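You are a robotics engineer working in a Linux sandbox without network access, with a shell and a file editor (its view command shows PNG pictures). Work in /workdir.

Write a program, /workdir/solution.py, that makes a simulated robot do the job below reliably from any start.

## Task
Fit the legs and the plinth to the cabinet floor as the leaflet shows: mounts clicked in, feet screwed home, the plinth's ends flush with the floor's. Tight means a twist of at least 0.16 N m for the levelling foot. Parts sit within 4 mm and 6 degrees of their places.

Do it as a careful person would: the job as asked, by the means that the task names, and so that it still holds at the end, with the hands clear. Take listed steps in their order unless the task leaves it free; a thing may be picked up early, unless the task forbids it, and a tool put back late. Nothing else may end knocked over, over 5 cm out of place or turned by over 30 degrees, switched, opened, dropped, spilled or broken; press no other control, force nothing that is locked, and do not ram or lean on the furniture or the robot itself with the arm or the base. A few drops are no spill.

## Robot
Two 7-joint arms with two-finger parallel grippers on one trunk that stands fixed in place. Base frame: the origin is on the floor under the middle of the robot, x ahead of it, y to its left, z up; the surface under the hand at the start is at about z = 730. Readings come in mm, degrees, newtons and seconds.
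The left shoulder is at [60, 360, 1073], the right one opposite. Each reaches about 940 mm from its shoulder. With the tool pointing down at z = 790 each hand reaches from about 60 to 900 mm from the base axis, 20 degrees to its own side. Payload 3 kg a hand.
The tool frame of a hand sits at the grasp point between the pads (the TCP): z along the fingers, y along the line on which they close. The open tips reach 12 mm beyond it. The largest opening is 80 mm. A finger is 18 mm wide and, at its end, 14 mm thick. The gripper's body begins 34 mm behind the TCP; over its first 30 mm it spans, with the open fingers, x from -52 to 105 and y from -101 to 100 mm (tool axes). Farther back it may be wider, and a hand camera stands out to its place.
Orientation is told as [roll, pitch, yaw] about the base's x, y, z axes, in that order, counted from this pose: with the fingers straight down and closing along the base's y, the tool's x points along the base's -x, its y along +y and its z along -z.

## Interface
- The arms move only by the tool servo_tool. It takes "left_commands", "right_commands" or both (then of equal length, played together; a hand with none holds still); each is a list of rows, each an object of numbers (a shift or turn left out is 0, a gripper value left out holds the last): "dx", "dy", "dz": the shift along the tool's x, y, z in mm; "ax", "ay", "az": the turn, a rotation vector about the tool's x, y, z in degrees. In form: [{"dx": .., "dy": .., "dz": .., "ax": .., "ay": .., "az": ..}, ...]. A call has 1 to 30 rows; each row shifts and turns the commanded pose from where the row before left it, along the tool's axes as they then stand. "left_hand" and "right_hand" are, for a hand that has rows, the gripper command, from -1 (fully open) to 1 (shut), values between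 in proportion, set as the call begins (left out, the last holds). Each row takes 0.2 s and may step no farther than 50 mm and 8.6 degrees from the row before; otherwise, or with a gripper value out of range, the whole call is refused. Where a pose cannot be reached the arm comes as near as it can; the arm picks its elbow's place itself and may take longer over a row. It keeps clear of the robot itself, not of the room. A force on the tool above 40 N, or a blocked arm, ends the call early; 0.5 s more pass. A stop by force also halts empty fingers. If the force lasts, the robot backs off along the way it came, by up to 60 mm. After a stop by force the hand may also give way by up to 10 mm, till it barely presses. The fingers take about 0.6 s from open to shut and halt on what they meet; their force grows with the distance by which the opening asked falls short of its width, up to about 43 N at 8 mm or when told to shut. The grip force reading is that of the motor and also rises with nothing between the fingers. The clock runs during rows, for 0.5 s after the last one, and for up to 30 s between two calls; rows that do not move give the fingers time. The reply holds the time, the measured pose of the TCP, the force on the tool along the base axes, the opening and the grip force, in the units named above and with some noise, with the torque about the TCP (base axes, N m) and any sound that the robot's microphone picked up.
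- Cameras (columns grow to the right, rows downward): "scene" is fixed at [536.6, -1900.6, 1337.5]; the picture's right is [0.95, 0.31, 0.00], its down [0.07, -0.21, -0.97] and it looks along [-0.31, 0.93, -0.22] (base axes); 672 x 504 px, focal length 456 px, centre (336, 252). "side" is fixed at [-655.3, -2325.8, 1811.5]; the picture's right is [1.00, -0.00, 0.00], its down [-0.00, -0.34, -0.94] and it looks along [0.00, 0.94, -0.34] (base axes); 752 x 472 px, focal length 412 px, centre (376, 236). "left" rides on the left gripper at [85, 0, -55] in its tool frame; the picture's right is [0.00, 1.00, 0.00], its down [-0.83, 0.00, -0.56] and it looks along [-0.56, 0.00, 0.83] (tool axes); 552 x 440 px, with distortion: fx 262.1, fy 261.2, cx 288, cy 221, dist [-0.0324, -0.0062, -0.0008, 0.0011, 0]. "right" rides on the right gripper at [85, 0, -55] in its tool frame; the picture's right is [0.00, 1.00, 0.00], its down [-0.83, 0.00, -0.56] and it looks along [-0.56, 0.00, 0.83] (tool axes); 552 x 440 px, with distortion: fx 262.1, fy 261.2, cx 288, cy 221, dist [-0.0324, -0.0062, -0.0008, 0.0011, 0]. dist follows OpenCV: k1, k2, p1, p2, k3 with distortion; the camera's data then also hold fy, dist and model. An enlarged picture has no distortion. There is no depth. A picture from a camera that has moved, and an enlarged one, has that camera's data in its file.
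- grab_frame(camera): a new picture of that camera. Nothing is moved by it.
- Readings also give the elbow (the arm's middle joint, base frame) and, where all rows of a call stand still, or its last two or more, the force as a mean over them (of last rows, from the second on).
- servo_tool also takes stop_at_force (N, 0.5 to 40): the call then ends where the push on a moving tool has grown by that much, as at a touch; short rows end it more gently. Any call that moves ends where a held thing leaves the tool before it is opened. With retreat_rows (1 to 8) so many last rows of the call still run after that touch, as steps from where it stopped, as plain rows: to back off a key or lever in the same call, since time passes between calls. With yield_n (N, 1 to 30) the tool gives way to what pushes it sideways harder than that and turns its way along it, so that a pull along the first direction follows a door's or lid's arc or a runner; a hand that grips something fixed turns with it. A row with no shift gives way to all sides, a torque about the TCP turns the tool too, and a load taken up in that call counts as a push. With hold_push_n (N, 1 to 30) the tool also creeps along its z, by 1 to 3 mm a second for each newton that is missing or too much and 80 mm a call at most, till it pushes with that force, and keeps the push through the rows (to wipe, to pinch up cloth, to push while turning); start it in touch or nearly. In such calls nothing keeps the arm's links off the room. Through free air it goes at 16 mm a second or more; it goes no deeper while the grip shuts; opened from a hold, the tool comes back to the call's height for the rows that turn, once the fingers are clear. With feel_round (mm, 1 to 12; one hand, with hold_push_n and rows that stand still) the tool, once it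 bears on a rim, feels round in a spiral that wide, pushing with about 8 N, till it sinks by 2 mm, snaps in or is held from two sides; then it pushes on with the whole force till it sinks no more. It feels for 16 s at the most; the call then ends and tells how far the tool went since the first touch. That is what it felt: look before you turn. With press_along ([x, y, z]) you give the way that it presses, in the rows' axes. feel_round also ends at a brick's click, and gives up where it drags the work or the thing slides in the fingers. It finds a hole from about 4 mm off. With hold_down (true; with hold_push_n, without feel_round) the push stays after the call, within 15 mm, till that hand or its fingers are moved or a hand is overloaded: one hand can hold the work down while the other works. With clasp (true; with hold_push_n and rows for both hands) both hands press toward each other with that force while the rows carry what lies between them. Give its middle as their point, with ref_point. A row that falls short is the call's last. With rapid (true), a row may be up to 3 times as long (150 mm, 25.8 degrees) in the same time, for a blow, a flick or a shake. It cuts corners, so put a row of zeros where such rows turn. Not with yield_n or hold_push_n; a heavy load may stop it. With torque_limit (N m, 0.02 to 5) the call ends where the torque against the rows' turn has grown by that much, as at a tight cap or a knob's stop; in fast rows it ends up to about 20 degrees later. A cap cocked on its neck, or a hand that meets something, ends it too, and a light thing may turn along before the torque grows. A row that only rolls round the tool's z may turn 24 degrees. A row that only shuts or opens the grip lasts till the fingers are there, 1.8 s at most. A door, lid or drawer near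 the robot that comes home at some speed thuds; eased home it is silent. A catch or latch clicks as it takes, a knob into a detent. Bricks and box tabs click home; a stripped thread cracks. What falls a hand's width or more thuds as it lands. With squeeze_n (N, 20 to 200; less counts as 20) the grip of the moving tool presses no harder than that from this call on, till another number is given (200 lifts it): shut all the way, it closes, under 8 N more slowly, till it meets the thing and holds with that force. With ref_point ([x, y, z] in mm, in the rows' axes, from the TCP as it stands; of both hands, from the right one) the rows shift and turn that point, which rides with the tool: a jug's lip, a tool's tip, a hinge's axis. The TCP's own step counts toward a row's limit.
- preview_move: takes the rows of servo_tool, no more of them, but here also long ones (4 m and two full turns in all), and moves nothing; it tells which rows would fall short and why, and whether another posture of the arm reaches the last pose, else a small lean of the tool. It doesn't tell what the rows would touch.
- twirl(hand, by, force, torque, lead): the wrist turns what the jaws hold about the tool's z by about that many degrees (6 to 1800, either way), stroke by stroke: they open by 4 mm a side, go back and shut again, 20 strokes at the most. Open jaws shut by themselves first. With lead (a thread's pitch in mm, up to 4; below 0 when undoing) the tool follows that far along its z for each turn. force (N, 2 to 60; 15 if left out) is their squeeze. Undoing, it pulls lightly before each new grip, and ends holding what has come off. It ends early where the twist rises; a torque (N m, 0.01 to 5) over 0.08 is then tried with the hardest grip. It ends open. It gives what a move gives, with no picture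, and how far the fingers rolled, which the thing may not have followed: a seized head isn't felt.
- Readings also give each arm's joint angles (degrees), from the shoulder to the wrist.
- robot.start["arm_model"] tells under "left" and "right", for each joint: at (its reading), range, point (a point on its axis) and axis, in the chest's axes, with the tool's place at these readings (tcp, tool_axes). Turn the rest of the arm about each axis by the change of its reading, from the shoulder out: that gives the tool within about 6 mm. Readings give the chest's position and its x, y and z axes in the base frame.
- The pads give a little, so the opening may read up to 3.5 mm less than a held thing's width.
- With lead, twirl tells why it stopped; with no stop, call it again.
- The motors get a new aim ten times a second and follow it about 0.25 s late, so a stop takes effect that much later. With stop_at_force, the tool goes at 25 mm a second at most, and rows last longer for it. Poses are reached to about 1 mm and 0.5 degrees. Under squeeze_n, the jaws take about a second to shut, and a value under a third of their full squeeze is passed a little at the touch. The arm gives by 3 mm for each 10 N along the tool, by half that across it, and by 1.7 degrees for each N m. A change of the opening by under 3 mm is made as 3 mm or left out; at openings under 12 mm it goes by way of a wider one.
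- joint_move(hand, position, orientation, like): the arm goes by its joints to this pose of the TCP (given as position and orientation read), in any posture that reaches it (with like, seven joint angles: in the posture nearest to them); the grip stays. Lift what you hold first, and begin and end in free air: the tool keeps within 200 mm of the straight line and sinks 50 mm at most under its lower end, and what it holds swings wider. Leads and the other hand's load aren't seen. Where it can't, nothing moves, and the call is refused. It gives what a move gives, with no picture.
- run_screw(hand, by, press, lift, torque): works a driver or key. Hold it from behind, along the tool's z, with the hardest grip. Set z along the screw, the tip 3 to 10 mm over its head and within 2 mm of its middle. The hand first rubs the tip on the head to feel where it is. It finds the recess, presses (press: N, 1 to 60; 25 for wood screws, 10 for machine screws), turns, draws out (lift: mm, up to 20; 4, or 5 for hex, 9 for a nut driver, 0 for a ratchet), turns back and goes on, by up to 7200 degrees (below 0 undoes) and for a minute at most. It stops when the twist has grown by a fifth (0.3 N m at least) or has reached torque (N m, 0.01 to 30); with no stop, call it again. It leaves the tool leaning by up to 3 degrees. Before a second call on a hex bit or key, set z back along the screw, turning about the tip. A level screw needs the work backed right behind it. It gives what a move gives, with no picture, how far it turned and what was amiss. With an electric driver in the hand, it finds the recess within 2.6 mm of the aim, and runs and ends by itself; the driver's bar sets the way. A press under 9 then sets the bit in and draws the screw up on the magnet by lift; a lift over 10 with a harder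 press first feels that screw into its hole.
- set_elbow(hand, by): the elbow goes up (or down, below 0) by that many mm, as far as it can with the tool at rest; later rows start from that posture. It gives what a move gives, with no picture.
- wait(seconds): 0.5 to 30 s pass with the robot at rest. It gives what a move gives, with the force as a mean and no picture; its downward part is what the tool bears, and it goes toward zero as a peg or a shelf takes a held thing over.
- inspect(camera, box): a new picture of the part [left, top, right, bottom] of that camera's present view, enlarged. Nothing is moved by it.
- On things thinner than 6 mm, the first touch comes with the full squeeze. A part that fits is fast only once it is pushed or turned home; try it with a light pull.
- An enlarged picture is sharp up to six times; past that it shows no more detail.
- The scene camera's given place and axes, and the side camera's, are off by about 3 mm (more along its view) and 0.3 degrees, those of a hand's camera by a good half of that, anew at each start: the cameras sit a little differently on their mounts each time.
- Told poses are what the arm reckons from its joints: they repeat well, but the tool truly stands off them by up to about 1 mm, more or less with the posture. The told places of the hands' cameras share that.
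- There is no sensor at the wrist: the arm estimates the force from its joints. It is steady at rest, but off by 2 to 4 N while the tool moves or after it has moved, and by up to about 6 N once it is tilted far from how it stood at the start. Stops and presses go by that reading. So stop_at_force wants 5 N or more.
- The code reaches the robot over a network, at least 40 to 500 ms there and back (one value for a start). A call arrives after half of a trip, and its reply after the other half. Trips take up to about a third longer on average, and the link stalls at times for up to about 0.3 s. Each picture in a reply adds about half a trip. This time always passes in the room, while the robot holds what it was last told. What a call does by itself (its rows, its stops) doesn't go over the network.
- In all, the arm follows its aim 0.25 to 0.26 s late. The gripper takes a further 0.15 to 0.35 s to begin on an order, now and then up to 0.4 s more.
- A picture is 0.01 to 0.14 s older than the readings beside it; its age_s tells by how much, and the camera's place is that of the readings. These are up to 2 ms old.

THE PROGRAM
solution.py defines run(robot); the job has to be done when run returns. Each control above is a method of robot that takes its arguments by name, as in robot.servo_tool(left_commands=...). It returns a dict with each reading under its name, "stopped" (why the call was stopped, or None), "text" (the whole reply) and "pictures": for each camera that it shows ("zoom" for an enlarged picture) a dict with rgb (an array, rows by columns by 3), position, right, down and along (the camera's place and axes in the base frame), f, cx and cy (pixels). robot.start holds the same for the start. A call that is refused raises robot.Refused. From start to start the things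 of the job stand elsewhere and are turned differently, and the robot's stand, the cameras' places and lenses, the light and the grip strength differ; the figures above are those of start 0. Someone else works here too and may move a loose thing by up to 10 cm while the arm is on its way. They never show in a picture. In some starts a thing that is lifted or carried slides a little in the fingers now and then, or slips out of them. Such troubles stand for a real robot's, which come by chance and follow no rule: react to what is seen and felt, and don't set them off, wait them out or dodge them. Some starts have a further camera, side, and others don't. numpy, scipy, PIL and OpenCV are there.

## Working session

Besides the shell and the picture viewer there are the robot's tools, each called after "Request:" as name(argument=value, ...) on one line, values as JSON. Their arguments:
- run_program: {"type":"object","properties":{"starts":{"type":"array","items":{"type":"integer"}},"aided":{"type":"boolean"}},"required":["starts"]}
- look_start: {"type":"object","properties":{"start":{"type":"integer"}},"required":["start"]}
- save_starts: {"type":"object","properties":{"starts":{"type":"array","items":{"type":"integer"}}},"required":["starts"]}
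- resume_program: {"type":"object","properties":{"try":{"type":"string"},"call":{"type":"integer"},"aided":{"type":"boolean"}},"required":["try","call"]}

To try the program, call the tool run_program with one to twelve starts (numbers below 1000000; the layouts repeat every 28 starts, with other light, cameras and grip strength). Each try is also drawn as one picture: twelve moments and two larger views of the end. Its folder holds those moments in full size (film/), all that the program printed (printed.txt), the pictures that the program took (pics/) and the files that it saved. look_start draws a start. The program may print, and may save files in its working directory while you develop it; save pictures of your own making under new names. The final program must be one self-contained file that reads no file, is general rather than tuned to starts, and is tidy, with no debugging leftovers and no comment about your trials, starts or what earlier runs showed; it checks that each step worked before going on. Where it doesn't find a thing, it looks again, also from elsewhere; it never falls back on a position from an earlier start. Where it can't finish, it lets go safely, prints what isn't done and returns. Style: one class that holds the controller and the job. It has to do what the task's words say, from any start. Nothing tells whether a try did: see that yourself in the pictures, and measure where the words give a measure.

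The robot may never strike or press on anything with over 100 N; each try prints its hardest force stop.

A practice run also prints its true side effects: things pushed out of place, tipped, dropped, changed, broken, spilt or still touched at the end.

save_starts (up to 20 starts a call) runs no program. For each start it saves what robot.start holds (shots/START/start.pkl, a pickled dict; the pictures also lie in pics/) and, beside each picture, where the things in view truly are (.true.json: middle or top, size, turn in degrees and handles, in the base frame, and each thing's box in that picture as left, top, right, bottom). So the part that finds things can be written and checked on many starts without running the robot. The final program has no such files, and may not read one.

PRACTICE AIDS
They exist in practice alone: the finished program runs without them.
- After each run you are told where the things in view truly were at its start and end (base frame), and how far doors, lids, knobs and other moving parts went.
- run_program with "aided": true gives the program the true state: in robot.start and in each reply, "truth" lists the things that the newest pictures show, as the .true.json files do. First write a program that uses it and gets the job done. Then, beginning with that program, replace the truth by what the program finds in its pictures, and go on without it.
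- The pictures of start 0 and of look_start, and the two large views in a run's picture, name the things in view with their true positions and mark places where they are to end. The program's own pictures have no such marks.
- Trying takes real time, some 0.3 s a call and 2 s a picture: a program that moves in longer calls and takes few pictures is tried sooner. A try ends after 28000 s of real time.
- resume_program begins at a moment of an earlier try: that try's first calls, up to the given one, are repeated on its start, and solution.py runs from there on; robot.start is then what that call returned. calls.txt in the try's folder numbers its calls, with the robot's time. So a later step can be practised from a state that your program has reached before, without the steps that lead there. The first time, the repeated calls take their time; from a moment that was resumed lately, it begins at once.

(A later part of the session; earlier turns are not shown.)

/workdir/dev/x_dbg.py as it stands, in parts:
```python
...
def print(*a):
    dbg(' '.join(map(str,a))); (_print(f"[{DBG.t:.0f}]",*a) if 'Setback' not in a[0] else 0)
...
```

Request:
run_program(starts=[2,9,100,101,102,103,104,105,106,107,108,109], aided=true)

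```text
start 2: the program ran to its end; ended at 2413 s after 987 calls; force stops 0; side effects: none; picture: runs/062_start2/film.png
truly, at the start (base frame, mm): cabinet leg middle [322.0, -127.0, 769.0], turned 15.0 degrees; cabinet leg middle [854.0, -138.0, 769.0], turned 37.0 degrees; cabinet leg middle [575.0, -411.0, 769.0], turned 171.0 degrees; cabinet leg middle [800.0, -171.0, 769.0], turned -97.0 degrees; plinth clip middle [606.0, 497.0, 747.0], turned 115.0 degrees; plinth clip middle [444.0, 407.0, 747.0], turned -171.0 degrees; plinth board middle [721.0, 63.0, 778.0], turned -93.0 degrees; leg mount middle [567.0, 270.0, 748.0], turned 88.0 degrees; levelling foot middle [395.0, -255.0, 744.0], turned -70.0 degrees; leg mount middle [365.0, 145.0, 747.0], turned 90.0 degrees; levelling foot middle [378.0, 62.0, 744.0], turned 60.0 degrees; leg mount middle [332.0, 295.0, 747.0], turned -132.0 degrees; levelling foot middle [841.0, 0.0, 744.0], turned 81.0 degrees; leg mount middle [703.0, 291.0, 754.0], turned -90.0 degrees; levelling foot middle [420.0, -40.0, 744.0], turned -171.0 degrees; leg board middle [611.0, -225.0, 740.0], turned -90.0 degrees
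truly, at the end (base frame, mm): cabinet leg middle [546.0, 162.0, 798.0], turned -180.0 degrees; cabinet leg middle [546.0, -62.0, 798.0], turned 90.0 degrees; cabinet leg middle [641.0, 162.0, 798.0], turned -89.0 degrees; cabinet leg middle [641.0, -63.0, 798.0], turned -90.0 degrees; plinth clip middle [532.0, -62.0, 776.0], turned -90.0 degrees; plinth clip middle [533.0, 162.0, 776.0], turned -90.0 degrees; plinth board middle [425.0, 81.0, 735.0], turned -96.0 degrees; leg mount middle [641.0, -62.0, 763.0], turned -90.0 degrees; levelling foot middle [546.0, 162.0, 838.0], turned -25.0 degrees; leg mount middle [641.0, 162.0, 763.0], turned 90.0 degrees; levelling foot middle [641.0, -63.0, 838.0], turned 46.0 degrees; leg mount middle [546.0, 162.0, 763.0], turned -90.0 degrees; levelling foot middle [546.0, -62.0, 838.0], turned 172.0 degrees; leg mount middle [546.0, -62.0, 763.0], turned -90.0 degrees; levelling foot middle [641.0, 162.0, 838.0], turned -172.0 degrees; leg leaflet middle [884.0, 389.0, 863.0], turned -90.0 degrees
[1594] DROP 10 at [562.  53. 950.]
[2412] stop 'given up'

start 9: the program ran to its end; ended at 1646 s after 839 calls; force stops 0; side effects: none; picture: runs/062_start9/film.png
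truly, at the start (base frame, mm): cabinet leg middle [387.0, -123.0, 769.0], turned -6.0 degrees; cabinet leg middle [686.0, -450.0, 769.0], turned 85.0 degrees; cabinet leg middle [514.0, -435.0, 769.0], turned -114.0 degrees; cabinet leg middle [665.0, -233.0, 769.0], turned -51.0 degrees; plinth clip middle [442.0, 100.0, 747.0], turned 47.0 degrees; plinth clip middle [416.0, 3.0, 747.0], turned 156.0 degrees; plinth board middle [736.0, -21.0, 778.0], turned -84.0 degrees; levelling foot middle [335.0, -218.0, 744.0], turned -93.0 degrees; leg mount middle [727.0, 367.0, 747.0], turned 92.0 degrees; levelling foot middle [511.0, -284.0, 751.0], turned 31.0 degrees; leg mount middle [465.0, 282.0, 747.0], turned 11.0 degrees; levelling foot middle [386.0, -446.0, 744.0], turned 46.0 degrees; leg mount middle [528.0, 386.0, 747.0], turned -59.0 degrees; levelling foot middle [810.0, -410.0, 744.0], turned 160.0 degrees; cabinet floor middle [586.0, -50.0, 747.0], turned -90.0 degrees; leg board middle [611.0, -325.0, 740.0], turned -90.0 degrees
truly, at the end (base frame, mm): cabinet leg middle [547.0, 62.0, 798.0], turned 0.0 degrees; cabinet leg middle [546.0, -162.0, 798.0], turned -179.0 degrees; cabinet leg middle [642.0, 61.0, 798.0], turned 0.0 degrees; cabinet leg middle [641.0, -162.0, 798.0], turned 1.0 degrees; plinth clip middle [533.0, -162.0, 776.0], turned -90.0 degrees; plinth clip middle [533.0, 62.0, 776.0], turned -90.0 degrees; plinth board middle [509.0, -51.0, 804.0], turned -90.0 degrees; leg mount middle [546.0, 62.0, 763.0], turned -90.0 degrees; levelling foot middle [546.0, -162.0, 838.0], turned -91.0 degrees; leg mount middle [641.0, -162.0, 763.0], turned 89.0 degrees; levelling foot middle [642.0, 61.0, 838.0], turned 42.0 degrees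; leg mount middle [641.0, 62.0, 763.0], turned 90.0 degrees; levelling foot middle [547.0, 62.0, 838.0], turned 133.0 degrees; leg mount middle [546.0, -162.0, 763.0], turned -90.0 degrees; levelling foot middle [641.0, -162.0, 838.0], turned -179.0 degrees; cabinet floor middle [586.0, -50.0, 747.0], turned -90.0 degrees
truly, parts that move: way bar (green end pushed in: it drives in; red: o slides from -5 (shut) to 5 (open) mm: 5 at the start, 5 to 5 on the way, 5 at the end
[1455] DROP 2 at [737. -19. 898.]
[1646] Done.

start 100: the program ran to its end; ended at 2235 s after 984 calls; force stops 0; side effects: none; picture: runs/062_start100/film.png
truly, at the start (base frame, mm): cabinet leg middle [428.0, -246.0, 769.0], turned -33.0 degrees; cabinet leg middle [684.0, -276.0, 769.0], turned 95.0 degrees; cabinet leg middle [858.0, 71.0, 769.0], turned 82.0 degrees; cabinet leg middle [784.0, -255.0, 769.0], turned 86.0 degrees; plinth clip middle [510.0, 537.0, 747.0], turned 139.0 degrees; plinth clip middle [709.0, 583.0, 747.0], turned -39.0 degrees; plinth board middle [726.0, 180.0, 778.0], turned -83.0 degrees; leg mount middle [301.0, 354.0, 747.0], turned 169.0 degrees; levelling foot middle [469.0, -172.0, 746.0], turned 169.0 degrees; leg mount middle [440.0, 297.0, 747.0], turned 101.0 degrees; levelling foot middle [375.0, 177.0, 744.0], turned 145.0 degrees; leg mount middle [703.0, 479.0, 754.0], turned -90.0 degrees; levelling foot middle [894.0, -110.0, 744.0], turned -60.0 degrees; leg mount middle [479.0, 414.0, 747.0], turned -70.0 degrees; levelling foot middle [540.0, -281.0, 744.0], turned -38.0 degrees; cabinet floor middle [586.0, 150.0, 747.0], turned -90.0 degrees
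truly, at the end (base frame, mm): cabinet leg middle [546.0, 262.0, 798.0], turned -178.0 degrees; cabinet leg middle [546.0, 38.0, 798.0], turned 180.0 degrees; cabinet leg middle [641.0, 262.0, 798.0], turned 90.0 degrees; cabinet leg middle [641.0, 38.0, 798.0], turned -179.0 degrees; plinth clip middle [532.0, 38.0, 776.0], turned -90.0 degrees; plinth clip middle [532.0, 262.0, 776.0], turned -90.0 degrees; plinth board middle [414.0, 164.0, 735.0], turned -83.0 degrees; leg mount middle [641.0, 262.0, 763.0], turned 90.0 degrees; levelling foot middle [546.0, 262.0, 838.0], turned -101.0 degrees; leg mount middle [641.0, 38.0, 763.0], turned 90.0 degrees; levelling foot middle [546.0, 38.0, 838.0], turned 154.0 degrees; leg mount middle [546.0, 262.0, 763.0], turned -90.0 degrees; levelling foot middle [641.0, 262.0, 838.0], turned 122.0 degrees; leg mount middle [546.0, 38.0, 763.0], turned -90.0 degrees; levelling foot middle [641.0, 38.0, 838.0], turned -15.0 degrees; leg leaflet middle [888.0, 558.0, 863.0], turned -91.0 degrees
[1453] DROP 11 at [537. 154. 950.]
[2235] stop 'given up'

start 101: the program ran to its end; ended at 2583 s after 1293 calls; force stops 1, the hardest at 42 N; side effects: none; picture: runs/062_start101/film.png
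truly, at the start (base frame, mm): cabinet leg middle [789.0, -121.0, 769.0], turned -94.0 degrees; cabinet leg middle [615.0, -368.0, 769.0], turned 144.0 degrees; cabinet leg middle [371.0, -110.0, 769.0], turned -94.0 degrees; cabinet leg middle [886.0, -163.0, 769.0], turned 16.0 degrees; plinth clip middle [298.0, 325.0, 747.0], turned 37.0 degrees; plinth clip middle [445.0, 223.0, 747.0], turned -98.0 degrees; plinth board middle [746.0, 57.0, 778.0], turned -90.0 degrees; leg mount middle [650.0, 498.0, 747.0], turned -92.0 degrees; levelling foot middle [424.0, 103.0, 744.0], turned 56.0 degrees; leg mount middle [625.0, 278.0, 754.0], turned -91.0 degrees; levelling foot middle [787.0, -355.0, 744.0], turned -71.0 degrees; leg mount middle [711.0, 364.0, 754.0], turned -91.0 degrees; levelling foot middle [866.0, 105.0, 744.0], turned -32.0 degrees; leg mount middle [387.0, 356.0, 747.0], turned -92.0 degrees; levelling foot middle [825.0, -271.0, 744.0], turned -161.0 degrees; leg board middle [611.0, -225.0, 740.0], turned -90.0 degrees
truly, at the end (base frame, mm): cabinet leg middle [640.0, 162.0, 798.0], turned 0.0 degrees; cabinet leg middle [641.0, -62.0, 798.0], turned 180.0 degrees; cabinet leg middle [545.0, -62.0, 798.0], turned -89.0 degrees; cabinet leg middle [546.0, 162.0, 798.0], turned -89.0 degrees; plinth clip middle [532.0, 162.0, 776.0], turned -90.0 degrees; plinth clip middle [532.0, -62.0, 776.0], turned -90.0 degrees; plinth board middle [693.0, 41.0, 757.0], turned -90.0 degrees; leg mount middle [546.0, 162.0, 763.0], turned -90.0 degrees; levelling foot middle [640.0, 162.0, 838.0], turned 63.0 degrees; leg mount middle [546.0, -62.0, 763.0], turned -90.0 degrees; levelling foot middle [641.0, -62.0, 838.0], turned -54.0 degrees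; leg mount middle [641.0, 162.0, 763.0], turned 90.0 degrees; levelling foot middle [546.0, 162.0, 838.0], turned 140.0 degrees; leg mount middle [641.0, -62.0, 763.0], turned -90.0 degrees; levelling foot middle [545.0, -62.0, 838.0], turned -101.0 degrees; electric cross screwdriver middle [591.0, 714.0, 889.0], turned 0.0 degrees
[1864] DROP 5 at [716.  56. 950.]
[2582] stop 'given up'

start 102: the program ran to its end; ended at 2143 s after 917 calls; force stops 0; side effects: none; picture: runs/062_start102/film.png
truly, at the start (base frame, mm): cabinet leg middle [726.0, -369.0, 769.0], turned -90.0 degrees; cabinet leg middle [804.0, -118.0, 769.0], turned 90.0 degrees; cabinet leg middle [852.0, 108.0, 769.0], turned 18.0 degrees; cabinet leg middle [855.0, -95.0, 769.0], turned 84.0 degrees; plinth clip middle [451.0, 164.0, 747.0], turned -45.0 degrees; plinth clip middle [481.0, 355.0, 747.0], turned 16.0 degrees; plinth board middle [782.0, 65.0, 778.0], turned -96.0 degrees; leg mount middle [561.0, 375.0, 747.0], turned -96.0 degrees; levelling foot middle [384.0, -93.0, 744.0], turned 180.0 degrees; leg mount middle [678.0, 287.0, 754.0], turned -94.0 degrees; levelling foot middle [862.0, -200.0, 744.0], turned 175.0 degrees; leg mount middle [451.0, 260.0, 747.0], turned -24.0 degrees; levelling foot middle [449.0, -11.0, 744.0], turned -134.0 degrees; leg mount middle [713.0, 481.0, 747.0], turned 76.0 degrees; levelling foot middle [565.0, -368.0, 744.0], turned 33.0 degrees; mount board middle [723.0, 328.0, 739.0], turned -94.0 degrees
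truly, at the end (base frame, mm): cabinet leg middle [691.0, -62.0, 798.0], turned 1.0 degrees; cabinet leg middle [691.0, 162.0, 798.0], turned 90.0 degrees; cabinet leg middle [596.0, 162.0, 798.0], turned -89.0 degrees; cabinet leg middle [596.0, -62.0, 798.0], turned -180.0 degrees; plinth clip middle [582.0, -62.0, 777.0], turned -90.0 degrees; plinth clip middle [582.0, 162.0, 776.0], turned -90.0 degrees; plinth board middle [483.0, 48.0, 735.0], turned -87.0 degrees; leg mount middle [691.0, -62.0, 763.0], turned -90.0 degrees; levelling foot middle [691.0, 162.0, 838.0], turned -176.0 degrees; leg mount middle [691.0, 162.0, 763.0], turned -90.0 degrees; levelling foot middle [596.0, 162.0, 838.0], turned -98.0 degrees; leg mount middle [596.0, -62.0, 763.0], turned -90.0 degrees; levelling foot middle [691.0, -62.0, 838.0], turned -126.0 degrees; leg mount middle [596.0, 162.0, 763.0], turned 90.0 degrees; levelling foot middle [596.0, -62.0, 838.0], turned 78.0 degrees; leg leaflet middle [925.0, 379.0, 863.0], turned -90.0 degrees
[1319] DROP 11 at [586.  53. 950.]
[2142] stop 'given up'

start 103: the program ran to its end; ended at 2107 s after 938 calls; force stops 0; side effects: none; picture: runs/062_start103/film.png
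truly, at the start (base frame, mm): cabinet leg middle [762.0, -457.0, 769.0], turned -37.0 degrees; cabinet leg middle [834.0, -228.0, 769.0], turned 154.0 degrees; cabinet leg middle [682.0, -467.0, 769.0], turned 89.0 degrees; cabinet leg middle [929.0, -307.0, 769.0], turned 162.0 degrees; plinth clip middle [594.0, 296.0, 747.0], turned -177.0 degrees; plinth clip middle [485.0, 113.0, 747.0], turned 90.0 degrees; plinth board middle [838.0, -35.0, 778.0], turned -81.0 degrees; leg mount middle [599.0, 186.0, 747.0], turned 16.0 degrees; levelling foot middle [464.0, -235.0, 744.0], turned 168.0 degrees; leg mount middle [439.0, 4.0, 747.0], turned 1.0 degrees; levelling foot middle [526.0, -452.0, 744.0], turned 65.0 degrees; leg mount middle [575.0, 420.0, 747.0], turned -43.0 degrees; levelling foot middle [821.0, -387.0, 744.0], turned -15.0 degrees; leg mount middle [773.0, 187.0, 754.0], turned -83.0 degrees; levelling foot middle [463.0, -111.0, 744.0], turned -105.0 degrees; leg board middle [661.0, -325.0, 740.0], turned -90.0 degrees
truly, at the end (base frame, mm): cabinet leg middle [691.0, -162.0, 798.0], turned 1.0 degrees; cabinet leg middle [596.0, 62.0, 798.0], turned -90.0 degrees; cabinet leg middle [691.0, 62.0, 798.0], turned -179.0 degrees; cabinet leg middle [596.0, -162.0, 798.0], turned -90.0 degrees; plinth clip middle [582.0, 62.0, 776.0], turned -90.0 degrees; plinth clip middle [582.0, -162.0, 776.0], turned -90.0 degrees; plinth board middle [495.0, -60.0, 746.0], turned -90.0 degrees; leg mount middle [691.0, 62.0, 763.0], turned 90.0 degrees; levelling foot middle [596.0, -162.0, 838.0], turned 177.0 degrees; leg mount middle [691.0, -162.0, 763.0], turned -90.0 degrees; levelling foot middle [691.0, -162.0, 838.0], turned 56.0 degrees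; leg mount middle [596.0, 62.0, 763.0], turned -90.0 degrees; levelling foot middle [596.0, 62.0, 838.0], turned 12.0 degrees; leg mount middle [596.0, -162.0, 763.0], turned -90.0 degrees; levelling foot middle [691.0, 62.0, 838.0], turned -95.0 degrees; electric cross screwdriver middle [641.0, 614.0, 889.0], turned 0.0 degrees
truly, parts that move: way bar (green end pushed in: it drives in; red: o slides from -5 (shut) to 5 (open) mm: 5 at the start, 5 to 5 on the way, 5 at the end
[1352] DROP 2 at [559.  13. 926.]
[2107] stop 'given up'

start 104: the program ran to its end; ended at 3048 s after 1712 calls; force stops 0; side effects: none; picture: runs/062_start104/film.png
truly, at the start (base frame, mm): cabinet leg middle [904.0, -201.0, 769.0], turned -90.0 degrees; cabinet leg middle [842.0, -41.0, 769.0], turned 73.0 degrees; cabinet leg middle [779.0, -184.0, 769.0], turned -37.0 degrees; cabinet leg middle [422.0, -252.0, 769.0], turned -112.0 degrees; plinth clip middle [495.0, 289.0, 747.0], turned -149.0 degrees; plinth clip middle [519.0, 196.0, 747.0], turned 169.0 degrees; plinth board middle [718.0, -57.0, 778.0], turned -89.0 degrees; leg mount middle [616.0, 414.0, 747.0], turned 27.0 degrees; levelling foot middle [454.0, -178.0, 744.0], turned 106.0 degrees; leg mount middle [390.0, -81.0, 747.0], turned 23.0 degrees; levelling foot middle [596.0, -493.0, 744.0], turned 48.0 degrees; leg mount middle [433.0, 147.0, 747.0], turned -25.0 degrees; levelling foot middle [825.0, -332.0, 744.0], turned 83.0 degrees; leg mount middle [824.0, 32.0, 747.0], turned 88.0 degrees; levelling foot middle [501.0, -431.0, 746.0], turned -3.0 degrees; mount board middle [661.0, 235.0, 739.0], turned -90.0 degrees
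truly, at the end (base frame, mm): cabinet leg middle [641.0, 61.0, 799.0], turned 90.0 degrees; cabinet leg middle [546.0, 62.0, 798.0], turned 0.0 degrees; cabinet leg middle [816.0, -258.0, 748.0], turned 78.0 degrees; cabinet leg middle [546.0, -162.0, 798.0], turned 0.0 degrees; plinth clip middle [533.0, -162.0, 776.0], turned -90.0 degrees; plinth clip middle [533.0, 62.0, 776.0], turned -91.0 degrees; plinth board middle [718.0, -69.0, 778.0], turned -89.0 degrees; leg mount middle [642.0, 62.0, 764.0], turned 90.0 degrees; levelling foot middle [641.0, 61.0, 839.0], turned 150.0 degrees; leg mount middle [642.0, -162.0, 762.0], turned -90.0 degrees; levelling foot middle [784.0, -234.0, 753.0], turned -129.0 degrees; leg mount middle [546.0, -162.0, 763.0], turned -90.0 degrees; levelling foot middle [546.0, -162.0, 838.0], turned 102.0 degrees; leg mount middle [546.0, 62.0, 762.0], turned 90.0 degrees; levelling foot middle [546.0, 62.0, 838.0], turned 106.0 degrees; electric cross screwdriver middle [591.0, 614.0, 889.0], turned 0.0 degrees
truly, parts that move: way bar (green end pushed in: it drives in; red: o slides from -5 (shut) to 5 (open) mm: 5 at the start, 5 to 5 on the way, 5 at the end
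[1434] DROP 8 at [598. -53. 950.]
[3048] Not done: mount, mount, mount, mount, leg, foot, plinth

start 105: the program ran to its end; ended at 1993 s after 971 calls; force stops 0; side effects: none; picture: runs/062_start105/film.png
truly, at the start (base frame, mm): cabinet leg middle [831.0, -275.0, 769.0], turned -26.0 degrees; cabinet leg middle [811.0, -213.0, 769.0], turned -92.0 degrees; cabinet leg middle [822.0, -126.0, 769.0], turned 31.0 degrees; cabinet leg middle [782.0, -360.0, 769.0], turned 137.0 degrees; plinth clip middle [519.0, 303.0, 747.0], turned 163.0 degrees; plinth clip middle [411.0, 312.0, 747.0], turned 153.0 degrees; plinth board middle [723.0, -7.0, 778.0], turned -92.0 degrees; leg mount middle [396.0, 30.0, 747.0], turned 172.0 degrees; levelling foot middle [378.0, -301.0, 744.0], turned -24.0 degrees; leg mount middle [353.0, 207.0, 747.0], turned -72.0 degrees; levelling foot middle [563.0, -373.0, 746.0], turned 9.0 degrees; leg mount middle [657.0, 439.0, 747.0], turned 117.0 degrees; levelling foot middle [616.0, -456.0, 744.0], turned -146.0 degrees; leg mount middle [858.0, 5.0, 747.0], turned -173.0 degrees; levelling foot middle [350.0, -153.0, 744.0], turned -59.0 degrees; cabinet floor middle [586.0, 0.0, 747.0], turned -90.0 degrees
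truly, at the end (base frame, mm): cabinet leg middle [546.0, -112.0, 798.0], turned 0.0 degrees; cabinet leg middle [641.0, -112.0, 798.0], turned 1.0 degrees; cabinet leg middle [546.0, 112.0, 798.0], turned 91.0 degrees; cabinet leg middle [641.0, 112.0, 798.0], turned -180.0 degrees; plinth clip middle [532.0, -112.0, 776.0], turned -90.0 degrees; plinth clip middle [532.0, 112.0, 776.0], turned -90.0 degrees; plinth board middle [422.0, -7.0, 735.0], turned -92.0 degrees; leg mount middle [641.0, -112.0, 763.0], turned 90.0 degrees; levelling foot middle [546.0, -112.0, 838.0], turned -12.0 degrees; leg mount middle [546.0, 112.0, 763.0], turned -90.0 degrees; levelling foot middle [546.0, 112.0, 838.0], turned -176.0 degrees; leg mount middle [546.0, -112.0, 763.0], turned 90.0 degrees; levelling foot middle [641.0, -112.0, 838.0], turned -94.0 degrees; leg mount middle [641.0, 112.0, 763.0], turned -90.0 degrees; levelling foot middle [641.0, 112.0, 838.0], turned -51.0 degrees; electric cross screwdriver middle [591.0, 664.0, 889.0], turned 0.0 degrees
[1273] DROP 1 at [508.  -0. 938.]
[1993] stop 'given up'

start 106: the program ran to its end; ended at 14997 s after 6215 calls; force stops 0; side effects: none; picture: runs/062_start106/film.png
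truly, at the start (base frame, mm): cabinet leg middle [602.0, -468.0, 769.0], turned -154.0 degrees; cabinet leg middle [690.0, -439.0, 769.0], turned 149.0 degrees; cabinet leg middle [859.0, 27.0, 769.0], turned 126.0 degrees; cabinet leg middle [773.0, -417.0, 769.0], turned 5.0 degrees; plinth clip middle [386.0, 53.0, 747.0], turned -4.0 degrees; plinth clip middle [487.0, -90.0, 747.0], turned -78.0 degrees; plinth board middle [772.0, -65.0, 778.0], turned -92.0 degrees; leg mount middle [515.0, 272.0, 747.0], turned -1.0 degrees; levelling foot middle [468.0, -314.0, 744.0], turned 94.0 degrees; leg mount middle [627.0, 382.0, 747.0], turned -48.0 degrees; levelling foot middle [509.0, -421.0, 746.0], turned 56.0 degrees; leg mount middle [734.0, 428.0, 747.0], turned -27.0 degrees; levelling foot middle [872.0, -134.0, 744.0], turned -130.0 degrees; leg mount middle [585.0, 181.0, 747.0], turned -128.0 degrees; levelling foot middle [839.0, -284.0, 744.0], turned 88.0 degrees; mount board middle [711.0, 235.0, 739.0], turned -90.0 degrees
truly, at the end (base frame, mm): cabinet leg middle [828.0, -171.0, 811.0], turned -95.0 degrees; cabinet leg middle [847.0, 52.0, 812.0], turned -95.0 degrees; cabinet leg middle [751.0, 60.0, 812.0], turned 175.0 degrees; cabinet leg middle [380.0, -174.0, 748.0], turned 89.0 degrees; plinth clip middle [719.0, -162.0, 789.0], turned -95.0 degrees; plinth clip middle [736.0, 61.0, 790.0], turned -95.0 degrees; plinth board middle [795.0, -57.0, 805.0], turned -95.0 degrees; leg mount middle [846.0, 52.0, 777.0], turned 85.0 degrees; levelling foot middle [829.0, -171.0, 851.0], turned 103.0 degrees; leg mount middle [732.0, -164.0, 776.0], turned -95.0 degrees; levelling foot middle [420.0, -177.0, 753.0], turned 95.0 degrees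; leg mount middle [750.0, 60.0, 777.0], turned -95.0 degrees; levelling foot middle [849.0, 52.0, 853.0], turned 24.0 degrees; leg mount middle [827.0, -171.0, 776.0], turned 85.0 degrees; levelling foot middle [751.0, 60.0, 852.0], turned 128.0 degrees; electric cross screwdriver middle [641.0, 614.0, 889.0], turned 0.0 degrees
truly, parts that move: way bar (green end pushed in: it drives in; red: o slides from -5 (shut) to 5 (open) mm: 5 at the start, 5 to 5 on the way, 5 at the end
[1401] DROP 7 at [692. -61. 950.]
[14997] Not done: mount, mount, mount, mount, clip, clip, leg, leg, leg, leg, foot, foot, foot, foot, plinth

start 107: the program ran to its end; ended at 2003 s after 949 calls; force stops 0; side effects: none; picture: runs/062_start107/film.png
truly, at the start (base frame, mm): cabinet leg middle [798.0, -194.0, 769.0], turned 5.0 degrees; cabinet leg middle [784.0, -362.0, 769.0], turned 9.0 degrees; cabinet leg middle [843.0, -131.0, 769.0], turned -177.0 degrees; cabinet leg middle [882.0, -39.0, 769.0], turned -104.0 degrees; plinth clip middle [410.0, 323.0, 747.0], turned 136.0 degrees; plinth clip middle [486.0, 230.0, 747.0], turned 2.0 degrees; plinth board middle [762.0, 22.0, 778.0], turned -92.0 degrees; leg mount middle [505.0, 433.0, 747.0], turned 74.0 degrees; levelling foot middle [446.0, -117.0, 744.0], turned -56.0 degrees; leg mount middle [387.0, -30.0, 747.0], turned 59.0 degrees; levelling foot middle [455.0, -412.0, 744.0], turned 49.0 degrees; leg mount middle [587.0, 458.0, 747.0], turned 10.0 degrees; levelling foot middle [584.0, -379.0, 744.0], turned 119.0 degrees; leg mount middle [690.0, 443.0, 747.0], turned -104.0 degrees; levelling foot middle [402.0, -219.0, 744.0], turned -9.0 degrees; leg board middle [611.0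, -275.0, 740.0], turned -90.0 degrees
truly, at the end (base frame, mm): cabinet leg middle [641.0, -113.0, 798.0], turned 91.0 degrees; cabinet leg middle [641.0, 112.0, 798.0], turned 91.0 degrees; cabinet leg middle [546.0, 112.0, 798.0], turned -89.0 degrees; cabinet leg middle [546.0, -112.0, 798.0], turned 0.0 degrees; plinth clip middle [533.0, 112.0, 776.0], turned -90.0 degrees; plinth clip middle [532.0, -112.0, 776.0], turned -90.0 degrees; plinth board middle [399.0, 43.0, 740.0], turned -67.0 degrees; leg mount middle [641.0, 112.0, 763.0], turned 90.0 degrees; levelling foot middle [641.0, -113.0, 838.0], turned -47.0 degrees; leg mount middle [641.0, -112.0, 763.0], turned 90.0 degrees; levelling foot middle [546.0, -112.0, 838.0], turned 96.0 degrees; leg mount middle [546.0, 112.0, 763.0], turned 90.0 degrees; levelling foot middle [641.0, 112.0, 838.0], turned 124.0 degrees; leg mount middle [546.0, -112.0, 763.0], turned -90.0 degrees; levelling foot middle [546.0, 112.0, 838.0], turned 36.0 degrees; leg leaflet middle [895.0, 358.0, 863.0], turned -91.0 degrees
[1277] DROP 2 at [511.   1. 925.]
[2003] stop 'given up'

start 108: the program ran to its end; ended at 1760 s after 822 calls; force stops 0; side effects: none; picture: runs/062_start108/film.png
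truly, at the start (base frame, mm): cabinet leg middle [806.0, -304.0, 769.0], turned 19.0 degrees; cabinet leg middle [841.0, -182.0, 769.0], turned -129.0 degrees; cabinet leg middle [871.0, 13.0, 769.0], turned -108.0 degrees; cabinet leg middle [713.0, -367.0, 769.0], turned 111.0 degrees; plinth clip middle [406.0, 476.0, 747.0], turned -24.0 degrees; plinth clip middle [528.0, 297.0, 747.0], turned 10.0 degrees; plinth board middle [736.0, 33.0, 778.0], turned -98.0 degrees; leg mount middle [867.0, 96.0, 747.0], turned -79.0 degrees; levelling foot middle [587.0, -407.0, 744.0], turned 168.0 degrees; leg mount middle [404.0, 255.0, 747.0], turned 117.0 degrees; levelling foot middle [443.0, 52.0, 744.0], turned 133.0 degrees; leg mount middle [644.0, 503.0, 747.0], turned -123.0 degrees; levelling foot middle [408.0, -105.0, 744.0], turned 10.0 degrees; leg mount middle [713.0, 267.0, 754.0], turned -96.0 degrees; levelling foot middle [408.0, -182.0, 744.0], turned -162.0 degrees; leg board middle [611.0, -225.0, 740.0], turned -90.0 degrees
truly, at the end (base frame, mm): cabinet leg middle [642.0, 162.0, 798.0], turned 90.0 degrees; cabinet leg middle [547.0, 162.0, 798.0], turned -88.0 degrees; cabinet leg middle [547.0, -62.0, 798.0], turned -91.0 degrees; cabinet leg middle [641.0, -62.0, 798.0], turned -179.0 degrees; plinth clip middle [533.0, 162.0, 776.0], turned -90.0 degrees; plinth clip middle [533.0, -62.0, 776.0], turned -90.0 degrees; plinth board middle [509.0, 49.0, 805.0], turned -90.0 degrees; leg mount middle [641.0, -62.0, 763.0], turned 90.0 degrees; levelling foot middle [641.0, -62.0, 838.0], turned -162.0 degrees; leg mount middle [547.0, 162.0, 763.0], turned 90.0 degrees; levelling foot middle [547.0, -62.0, 838.0], turned 8.0 degrees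; leg mount middle [642.0, 162.0, 763.0], turned -90.0 degrees; levelling foot middle [642.0, 162.0, 838.0], turned 1.0 degrees; leg mount middle [546.0, -62.0, 763.0], turned -90.0 degrees; levelling foot middle [547.0, 162.0, 838.0], turned -144.0 degrees; cabinet floor middle [587.0, 50.0, 747.0], turned -90.0 degrees
truly, parts that move: way bar (green end pushed in: it drives in; red: o slides from -5 (shut) to 5 (open) mm: 5 at the start, 5 to 5 on the way, 5 at the end; electric cross screwdriver shaft turns from 0 (shut) to 360 (open) degrees: 0 at the start, 0 to 0 on the way, 0 at the end
[1287] DROP 8 at [621.  45. 950.]
[1760] Done.

start 109: the program ran to its end; ended at 1674 s after 700 calls; force stops 0; side effects: none; picture: runs/062_start109/film.png
truly, at the start (base frame, mm): cabinet leg middle [905.0, -324.0, 769.0], turned -49.0 degrees; cabinet leg middle [336.0, -301.0, 769.0], turned 24.0 degrees; cabinet leg middle [603.0, -571.0, 769.0], turned 165.0 degrees; cabinet leg middle [374.0, -166.0, 769.0], turned 176.0 degrees; plinth clip middle [594.0, 274.0, 747.0], turned 46.0 degrees; plinth clip middle [373.0, 119.0, 747.0], turned 108.0 degrees; plinth board middle [741.0, -159.0, 778.0], turned -87.0 degrees; leg mount middle [483.0, 64.0, 747.0], turned 176.0 degrees; levelling foot middle [612.0, -509.0, 746.0], turned 32.0 degrees; leg mount middle [721.0, 277.0, 747.0], turned 136.0 degrees; levelling foot middle [842.0, -396.0, 744.0], turned -112.0 degrees; leg mount middle [845.0, -124.0, 747.0], turned -166.0 degrees; levelling foot middle [399.0, -91.0, 744.0], turned 30.0 degrees; leg mount middle [704.0, 58.0, 754.0], turned 97.0 degrees; levelling foot middle [488.0, -591.0, 744.0], turned 31.0 degrees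; mount board middle [661.0, 135.0, 739.0], turned -90.0 degrees
truly, at the end (base frame, mm): cabinet leg middle [546.0, -38.0, 798.0], turned 88.0 degrees; cabinet leg middle [546.0, -262.0, 798.0], turned 1.0 degrees; cabinet leg middle [641.0, -262.0, 798.0], turned -88.0 degrees; cabinet leg middle [642.0, -38.0, 798.0], turned -179.0 degrees; plinth clip middle [533.0, -38.0, 776.0], turned -90.0 degrees; plinth clip middle [533.0, -262.0, 776.0], turned -90.0 degrees; plinth board middle [509.0, -149.0, 804.0], turned -90.0 degrees; leg mount middle [641.0, -262.0, 763.0], turned 90.0 degrees; levelling foot middle [546.0, -38.0, 838.0], turned 143.0 degrees; leg mount middle [546.0, -38.0, 763.0], turned 90.0 degrees; levelling foot middle [546.0, -262.0, 838.0], turned -102.0 degrees; leg mount middle [641.0, -38.0, 763.0], turned 90.0 degrees; levelling foot middle [641.0, -262.0, 838.0], turned 25.0 degrees; leg mount middle [546.0, -262.0, 763.0], turned 90.0 degrees; levelling foot middle [642.0, -38.0, 838.0], turned 101.0 degrees; cabinet floor middle [586.0, -150.0, 747.0], turned -90.0 degrees
[1475] DROP 2 at [ 741. -160.  897.]
[1674] Done.
```

```bash
cd /workdir; grep -v "route\|unwind\| now \|by way" runs/062_start104/log.txt | awk -F'[][s]' '$2+0>=1425 && $2+0<=2100' | cut -c1-210 | head -70
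```

```text
[ 1429s]   carry plinth z 950 950 over 208
[ 1433s]   servo_tool right [538.6, -49.6, 950.6] F[0.2, 1.4, -0.5] gap 79.5 thud 
[ 1434s] DROP 8 at [598. -53. 950.]
[ 1434s] Setback: dropped.
[ 1472s] floor [583.3, -50.0, 756.0] yaw -0.1 lean 0.0 plinth [716.4, -57.2, 737.5] yaw 0.7 lean 0.0
[ 1472s] 
[ 1538s] plinth found 0.38 [632. -35. 799.] [632.7, -34.5, 756.6] yaw -0.6 lean 1.5
[ 1538s] pick plinth [632.0, -35.0, 799.0] lean 2 right yaw 89 tilt 2 z 825.6 cost 0.1 real 1641
[ 1573s]   f133 stand plinth 0.64 d[-5.5, -0.7, -4.7] r[1.5, 10.0, 0.6]
[ 1580s] Setback: the fingers met something on the way to a plinth.
[ 1617s] floor [583.3, -50.0, 756.0] yaw -0.1 lean 0.0 plinth [619.9, -34.2, 752.4] yaw 0.1 lean 8.8
[ 1617s] 
[ 1632s]   f134 fitted foot 0.64 d[1.2, -0.4, 3.1] r[-0.1, 1.9, -0.1]
[ 1645s]   servo_tool right [642.4, -161.1, 847.0] F[-4.5, -2.9, 29.6] gap 45.6 snap 
[ 1645s] pressed [ 0.7  -0.18  0.88] [-4.5 -2.9 29.6] snap
[ 1650s]   f135 centre foot 0.67 d[2.7, 0.4, -1.8] r[-0.0, 0.0, -0.0]
[ 1656s]   f136 centre foot 0.67 d[-1.3, -0.4, -1.2] r[-0.0, 0.0, 0.0]
[ 1658s]   hover 0 miss [0.02 0.06 0.  ] [0.13 0.27 0.27]
[ 1671s]   twirl right [642.5, -161.1, 847.3] F[1.5, 0.8, -2.2] gap 69.1  the twist at the wrist rose to the torque asked for
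[ 1671s] screwed [ 0.69 -0.22  1.18]
[ 1676s]   f137 fitted foot 0.69 d[-0.6, -1.5, -0.1] r[0.1, 0.6, -0.1]
[ 1692s]   f138 fitted foot 0.70 d[3.2, 0.7, 1.2] r[0.4, 0.1, -0.0]
[ 1708s] pressed [ 1.02 -1.02  0.47] [-3.8  1.8 35. ] 
[ 1716s]   f139 fitted foot 0.73 d[1.8, 0.4, 0.8] r[1.1, 0.6, -0.0]
[ 1724s]   f140 fitted foot 0.67 d[-0.3, -1.0, 1.0] r[0.1, 0.2, -0.1]
[ 1740s] pressed [ 1.77 -0.22 -0.88] [-1.6 -4.8 34.9] 
[ 1746s]   f141 fitted foot 0.68 d[-0.2, 0.4, 0.8] r[0.4, -0.1, -0.0]
[ 1750s]   f142 fitted foot 0.75 d[-0.8, 0.2, 0.8] r[-0.6, 0.2, -0.2]
[ 1766s] pressed [ 1.45  0.97 -1.16] [ 1.1 -6.1 34.7] 
[ 1773s]   f143 fitted foot 0.75 d[-0.8, 0.2, 0.2] r[-0.5, 0.6, -0.1]
[ 1773s] pick plinth [626.0, -36.0, 794.0] lean 9 left yaw -90 tilt 9 z 820.6 cost 1.1 real 1888
[ 1784s]   f144 stand plinth 0.54 d[-4.4, -4.7, -2.7] r[-1.5, -0.0, 0.5]
[ 1793s]   servo_tool left [623.2, -42.6, 824.1] F[-5.6, -0.5, 5.5] gap 16.2 pop 
[ 1793s] Setback: the plinth isn't between the fingers.
[ 1796s]   carry plinth z 950 950 over 94
[ 1798s]   servo_tool left [715.9, -56.8, 950.1] F[0.7, 0.6, -1.1] gap 9.5 thud 
[ 1851s] floor [583.3, -50.0, 756.0] yaw -0.1 lean 0.0 plinth [716.4, -57.2, 737.5] yaw 0.7 lean 0.0
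[ 1851s] 
[ 1859s]   f145 fitted foot 0.21 d[-1.6, 3.6, -25.4] r[-0.1, 0.1, -0.0]
[ 1862s]   f146 fitted foot 0.31 d[-11.1, -1.4, -5.3] r[3.6, 1.5, 0.0]
[ 1862s] Setback: a foot isn't in its seat.
[ 1899s] strays [('foot', 2137, [791.0, -236.0, 742.0], 8), ('foot', 320, [467.0, -180.0, 754.0], 72), ('foot', 299, [707.0, 77.0, 770.0], 84), ('foot', 370, [716.0, -201.0, 786.0], 91)]
[ 1922s]   f147 study foot 0.55 d[-8.3, 1.6, 14.8] r[-50.7, -54.8, 6.8] at [782.0, -234.0, 757.0] l83 true  foot [2.0, 0.0, -4.0] l83
[ 1922s]   f148 study foot 0.55 d[-8.3, 1.6, 14.8] r[-50.7, -54.8, 6.8] at [782.0, -234.0, 757.0] l83 true  foot [2.0, 0.0, -4.0] l83
[ 1941s]   f149 study foot 0.58 d[-3.9, 1.9, 11.7] r[-43.7, -59.5, 3.3] at [787.0, -234.0, 754.0] l82 true  foot [-3.0, -0.0, -1.0] l83
[ 1941s]   f150 study foot 0.58 d[-3.9, 1.9, 11.7] r[-43.7, -59.5, 3.3] at [787.0, -234.0, 754.0] l82 true  foot [-3.0, -0.0, -1.0] l83
[ 1941s] floor [583.3, -50.0, 756.0] yaw -0.1 lean 0.0 plinth [716.4, -57.2, 737.5] yaw 0.7 lean 0.0
[ 1941s] foot(787,-234,754,l81;2137.24)
[ 1952s]   f151 fitted leg 0.28 d[0.1, -2.5, -5.2] r[-0.9, 0.4, -0.2]
[ 1955s]   f152 fitted leg 0.36 d[-11.2, -1.5, 8.6] r[-0.0, -1.2, 1.5]
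[ 1955s] Setback: a leg isn't in its seat.
[ 1991s] strays [('leg', 1733, [822.0, -251.0, 746.0], 100), ('leg', 158, [494.0, -167.0, 762.0], 103), ('leg', 363, [714.0, 81.0, 774.0], 0), ('leg', 332, [718.0, -203.0, 774.0], 180)]
[ 2024s]   f153 study leg 0.87 d[-8.5, -5.5, 3.7] r[47.3, -39.3, 30.5] at [814.0, -257.0, 750.0] l83 true t leg [2.0, -1.0, -2.0] l83
[ 2024s]   f154 study leg 0.87 d[-8.5, -5.5, 3.7] r[47.3, -39.3, 30.5] at [814.0, -257.0, 750.0] l83 true t leg [2.0, -1.0, -2.0] l83
[ 2024s] floor [583.3, -50.0, 756.0] yaw -0.1 lean 0.0 plinth [716.4, -57.2, 737.5] yaw 0.7 lean 0.0
[ 2024s] foot(787,-234,754,l81;2137.24) leg(814,-257,750,l83;1733.06)
[ 2036s]   f155 fitted mount 0.90 d[0.7, -0.5, -2.3] r[0.1, 0.4, 0.1]
[ 2041s] Setback: the fingers met something on the way to a mount.
[ 2080s] floor [583.3, -50.0, 756.0] yaw -0.1 lean 0.0 plinth [716.4, -57.2, 737.5] yaw 0.7 lean 0.0
[ 2080s] foot(787,-234,754,l81;2137.24) leg(814,-257,750,l83;1733.06)
[ 2093s]   f156 fitted mount 0.90 d[0.4, -0.3, -2.3] r[0.1, 0.4, 0.0]
[ 2098s] Setback: the fingers met something on the way to a mount.
```

```bash
cd /workdir; grep -v "route\|unwind\| now \|by way" runs/062_start106/log.txt | awk -F'[][s]' '$2+0>=1395 && $2+0<=2100' | cut -c1-210 | head -60
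```

```text
[ 1401s] DROP 7 at [692. -61. 950.]
[ 1401s] Setback: dropped.
[ 1446s] floor [634.2, -51.8, 756.0] yaw -0.2 lean 0.0 plinth [771.6, -66.8, 736.3] yaw 177.9 lean 0.0
[ 1446s] 
[ 1525s] plinth found 0.46 [638. -45. 792.] [666.2, -45.1, 759.5] yaw 1.2 lean 40.7
[ 1525s] pick plinth [638.0, -45.0, 792.0] lean 41 right yaw 85 tilt 43 z 811.8 cost 4.2 real 1556
[ 1561s]   f122 stand plinth 0.87 d[2.9, -8.6, 1.3] r[0.1, -0.7, 0.4]
[ 1573s]   carry plinth z 950 950 over 39
[ 1576s]   servo_tool right [557.7, -51.4, 952.7] F[5.4, 0.7, 3.1] gap 12.0 pop, thud 
[ 1580s] Setback: the plinth isn't between the fingers.
[ 1582s]   carry plinth z 950 950 over 214
[ 1585s]   servo_tool right [769.8, -62.5, 949.1] F[0.5, -1.3, -0.9] gap 9.9 pop 
[ 1644s] floor [634.2, -51.8, 756.0] yaw -0.2 lean 0.0 plinth [771.6, -66.8, 736.3] yaw 177.9 lean 0.0
[ 1644s] 
[ 1664s]   f123 fitted foot 0.28 d[-0.8, 3.5, -15.7] r[-0.2, -0.3, -0.0]
[ 1667s]   f124 fitted foot 0.40 d[-3.3, -4.5, -4.2] r[-2.7, 1.0, 0.1]
[ 1678s] Setback: the foot isn't between the fingers.
[ 1730s] floor [634.2, -51.8, 756.0] yaw -0.2 lean 0.0 plinth [771.6, -66.8, 736.3] yaw 177.9 lean 0.0
[ 1730s] 
[ 1747s]   f125 fitted foot 0.32 d[0.1, 0.0, 11.5] r[-0.2, -0.2, -0.0]
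[ 1751s]   f126 fitted foot 0.41 d[-3.5, -4.1, -4.2] r[-2.5, 1.0, 0.0]
[ 1762s] Setback: the foot isn't between the fingers.
[ 1810s] floor [634.2, -51.8, 756.0] yaw -0.2 lean 0.0 plinth [771.6, -66.8, 736.3] yaw 177.9 lean 0.0
[ 1810s] 
[ 1825s]   f127 fitted foot 0.32 d[0.4, -0.9, 10.7] r[-0.1, -0.5, 0.0]
[ 1829s]   f128 fitted foot 0.43 d[-3.6, -4.4, -2.9] r[-3.3, 0.7, -0.2]
[ 1839s] Setback: the foot isn't between the fingers.
[ 1887s] floor [634.2, -51.8, 756.0] yaw -0.2 lean 0.0 plinth [771.6, -66.8, 736.3] yaw 177.9 lean 0.0
[ 1887s] 
[ 1902s]   f129 fitted foot 0.31 d[0.3, -0.7, 7.0] r[0.1, 0.4, 0.0]
[ 1906s]   f130 fitted foot 0.42 d[-3.5, -4.6, -3.4] r[-2.7, 1.0, 0.1]
[ 1917s] Setback: the foot isn't between the fingers.
[ 1964s] floor [634.2, -51.8, 756.0] yaw -0.2 lean 0.0 plinth [771.6, -66.8, 736.3] yaw 177.9 lean 0.0
[ 1964s] 
[ 1981s]   f131 fitted foot 0.29 d[-1.1, 3.9, -15.7] r[-0.1, -0.4, -0.0]
[ 1984s]   f132 fitted foot 0.42 d[-2.3, -8.3, -6.8] r[2.3, -0.3, 0.3]
[ 1995s] Setback: the foot isn't between the fingers.
[ 2041s] floor [634.2, -51.8, 756.0] yaw -0.2 lean 0.0 plinth [771.6, -66.8, 736.3] yaw 177.9 lean 0.0
[ 2041s] 
[ 2055s]   f133 fitted foot 0.35 d[-0.9, -3.9, -15.4] r[-0.0, -0.8, -0.0]
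[ 2059s]   f134 fitted foot 0.41 d[-3.6, -4.7, -2.8] r[-3.9, 0.6, -0.1]
[ 2070s] Setback: the foot isn't between the fingers.
```

```bash
cd /workdir; python3 - <<'E'
import glob,re
for f in sorted(glob.glob('runs/04[89]_*/log.txt')+glob.glob('runs/06[02]_*/log.txt')):
    ts=[0]; end=None
    for l in open(f):
        m=re.match(r'\[\s*(\d+)s\]',l)
        if not m: continue
        t=int(m.group(1))
        if 'DROP' in l: break
        if re.search(r' fitted \w+ 0\.[6-9]',l) or 'Done.' in l: ts.append(t)
    g=max(b-a for a,b in zip(ts,ts[1:]))
    print(f.split('/')[1],g,ts[-1],end=' | ')
E
echo; awk '$1>=1572 && $1<=1582' runs/062_start104/moves.txt | cut -c1-170;  grep -v "route\|unwind\| now \|by way" runs/062_start108/log.txt | awk -F'[][s]' '$2+0>=1280' | grep -v "f1[0-9][0-9] plinth" | cut -c1-170 | head -30
```

```text
048_start28 125 301 | 048_start30 250 1936 | 048_start31 256 1503 | 048_start34 214 1589 | 048_start35 226 1630 | 048_start40 144 1436 | 048_start42 544 2317 | 048_start47 155 1397 | 048_start48 218 1682 | 048_start49 212 1440 | 048_start54 255 1871 | 048_start55 147 1434 | 049_start28 181 1535 | 049_start32 323 1831 | 049_start33 206 1568 | 049_start36 157 1370 | 049_start38 291 1694 | 049_start39 230 1602 | 049_start44 337 1704 | 049_start45 200 1418 | 049_start51 248 1602 | 049_start56 159 1413 | 049_start57 342 1710 | 049_start70 2844 5374 | 060_start1 145 1338 | 060_start12 203 1483 | 060_start14 190 1531 | 060_start19 149 1222 | 060_start2 156 886 | 060_start21 138 1246 | 060_start24 151 1479 | 060_start3 280 1678 | 060_start42 246 1757 | 060_start6 356 1823 | 060_start70 240 1529 | 060_start9 144 1172 | 062_start100 149 1430 | 062_start101 380 1846 | 062_start102 147 1286 | 062_start103 143 1317 | 062_start104 190 1415 | 062_start105 135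 1253 | 062_start106 170 1378 | 062_start107 205 1247 | 062_start108 144 1261 | 062_start109 162 1454 | 062_start2 151 1561 | 062_start9 143 1439 | 
 1572.7   servo_tool right [629.8, -35.1, 891.1] F[1.8, -1.6, -1.8] gap 79.5   [-1.6, -0.4, 89.4] J[17, 31, 14, 104, -11, 45, -53] ['right_hand']
 1575.1   servo_tool right [639.7, -35.9, 884.9] F[1.4, 1.0, -1.0] gap 24.0   [8.5, -1.9, 90.1] J[14, 37, 16, 94, -5, 57, -59] ['right_hand']
 1576.3   servo_tool right [636.5, -36.1, 863.8] F[-0.1, 0.2, -0.4] gap 24.0   [8.5, -1.9, 90.1] J[14, 38, 16, 95, -5, 55, -59] []
 1578.9   servo_tool right [631.3, -36.0, 830.1] F[-0.1, 1.5, -0.7] gap 24.1 pop stopped in row 9 (right hand): the force on the tool changed by as much as was asked; the
 1580.2   servo_tool right [630.8, -36.0, 826.2] F[-2.3, 0.8, -0.2] gap 24.5  stopped in row 2 (right hand): the force on the tool changed by as much as was asked; the co
 1581.0   servo_tool right [630.8, -36.1, 826.2] F[-2.0, 0.9, 0.0] gap 24.5   [8.6, -1.9, 89.6] J[15, 42, 16, 96, -6, 51, -58] []
[ 1282s]   carry plinth z 950 950 over 228
[ 1287s] DROP 8 at [621.  45. 950.]
[ 1287s] Setback: dropped.
[ 1348s] floor [586.0, 52.2, 756.0] yaw 0.1 lean 0.0 plinth [735.2, 39.3, 735.5] yaw 171.8 lean 0.0
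[ 1348s] 
[ 1388s] plinth found 0.43 [692.  39. 798.] [684.7, 39.2, 755.9] yaw -0.4 lean 10.4
[ 1388s] pick plinth [692.0, 39.0, 798.0] lean 10 left yaw -90 tilt 10 z 823.8 cost 0.9 real 1466
[ 1420s]   f133 stand plinth 0.42 d[2.2, 9.4, 0.6] r[0.5, -1.3, 1.2]
[ 1420s] Setback: the plinth isn't where it was.
[ 1457s] floor [586.0, 52.2, 756.0] yaw 0.1 lean 0.0 plinth [684.7, 39.2, 755.9] yaw -0.4 lean 10.4
[ 1457s] 
[ 1523s] plinth found 0.34 [612.  29. 771.] [604.5, 28.7, 729.3] yaw 0.7 lean 9.8
[ 1523s] pick plinth [612.0, 29.0, 771.0] lean 10 right yaw 92 tilt 19 z 797.3 cost 2.1 real 1640
[ 1562s]   f134 stand plinth 0.45 d[-9.3, -5.5, 1.1] r[0.7, 7.3, 0.0]
[ 1562s] Setback: the plinth isn't where it was.
[ 1605s] floor [586.0, 52.2, 756.0] yaw 0.1 lean 0.0 plinth [604.5, 28.7, 729.3] yaw 0.7 lean 9.8
[ 1605s] 
[ 1658s] plinth found 0.49 [588.   2. 799.] [588.0, 1.5, 756.4] yaw 0.1 lean 0.7
[ 1658s] pick plinth [588.0, 2.0, 799.0] lean 1 left yaw -90 tilt 1 z 825.3 cost 0.3 real 1770
[ 1701s]   f135 stand plinth 0.91 d[-0.6, 1.3, -1.9] r[0.6, -0.7, 0.7]
[ 1710s]   carry plinth z 950 950 over 91
[ 1719s] plinth in hand [-3.6 -0.   3. ] [-0.2 -0.  -0.1]
[ 1721s] plinth in hand [-0.2  0.3 -0.1] [-0.2 -0.1 -0. ]
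[ 1727s] plinth 23 [ 2.8  0.4 22.3] [-0.   0.2 -0.2] [-3.2  1.1 -0.6]
[ 1730s] plinth 8 [ 2.9 -0.4  8.2] [-0.1  0.2 -0.2] [-4.9  0.7  0.6]
[ 1734s] plinth pressed [ 2.6 -0.9 -1.9] [-0.1 -0.1 -0.2] [-8.   4.  18.2]
[ 1737s] plinth in hand [ 0.2 -0.   2.4] [-0.1  0.  -0. ]
[ 1737s] plinth misses [2.3, -0.1, -3.4] lean 0.1
[ 1744s] plinth misses [5.0, -1.1, -9.8] lean 0.1
[ 1760s] Done.
```

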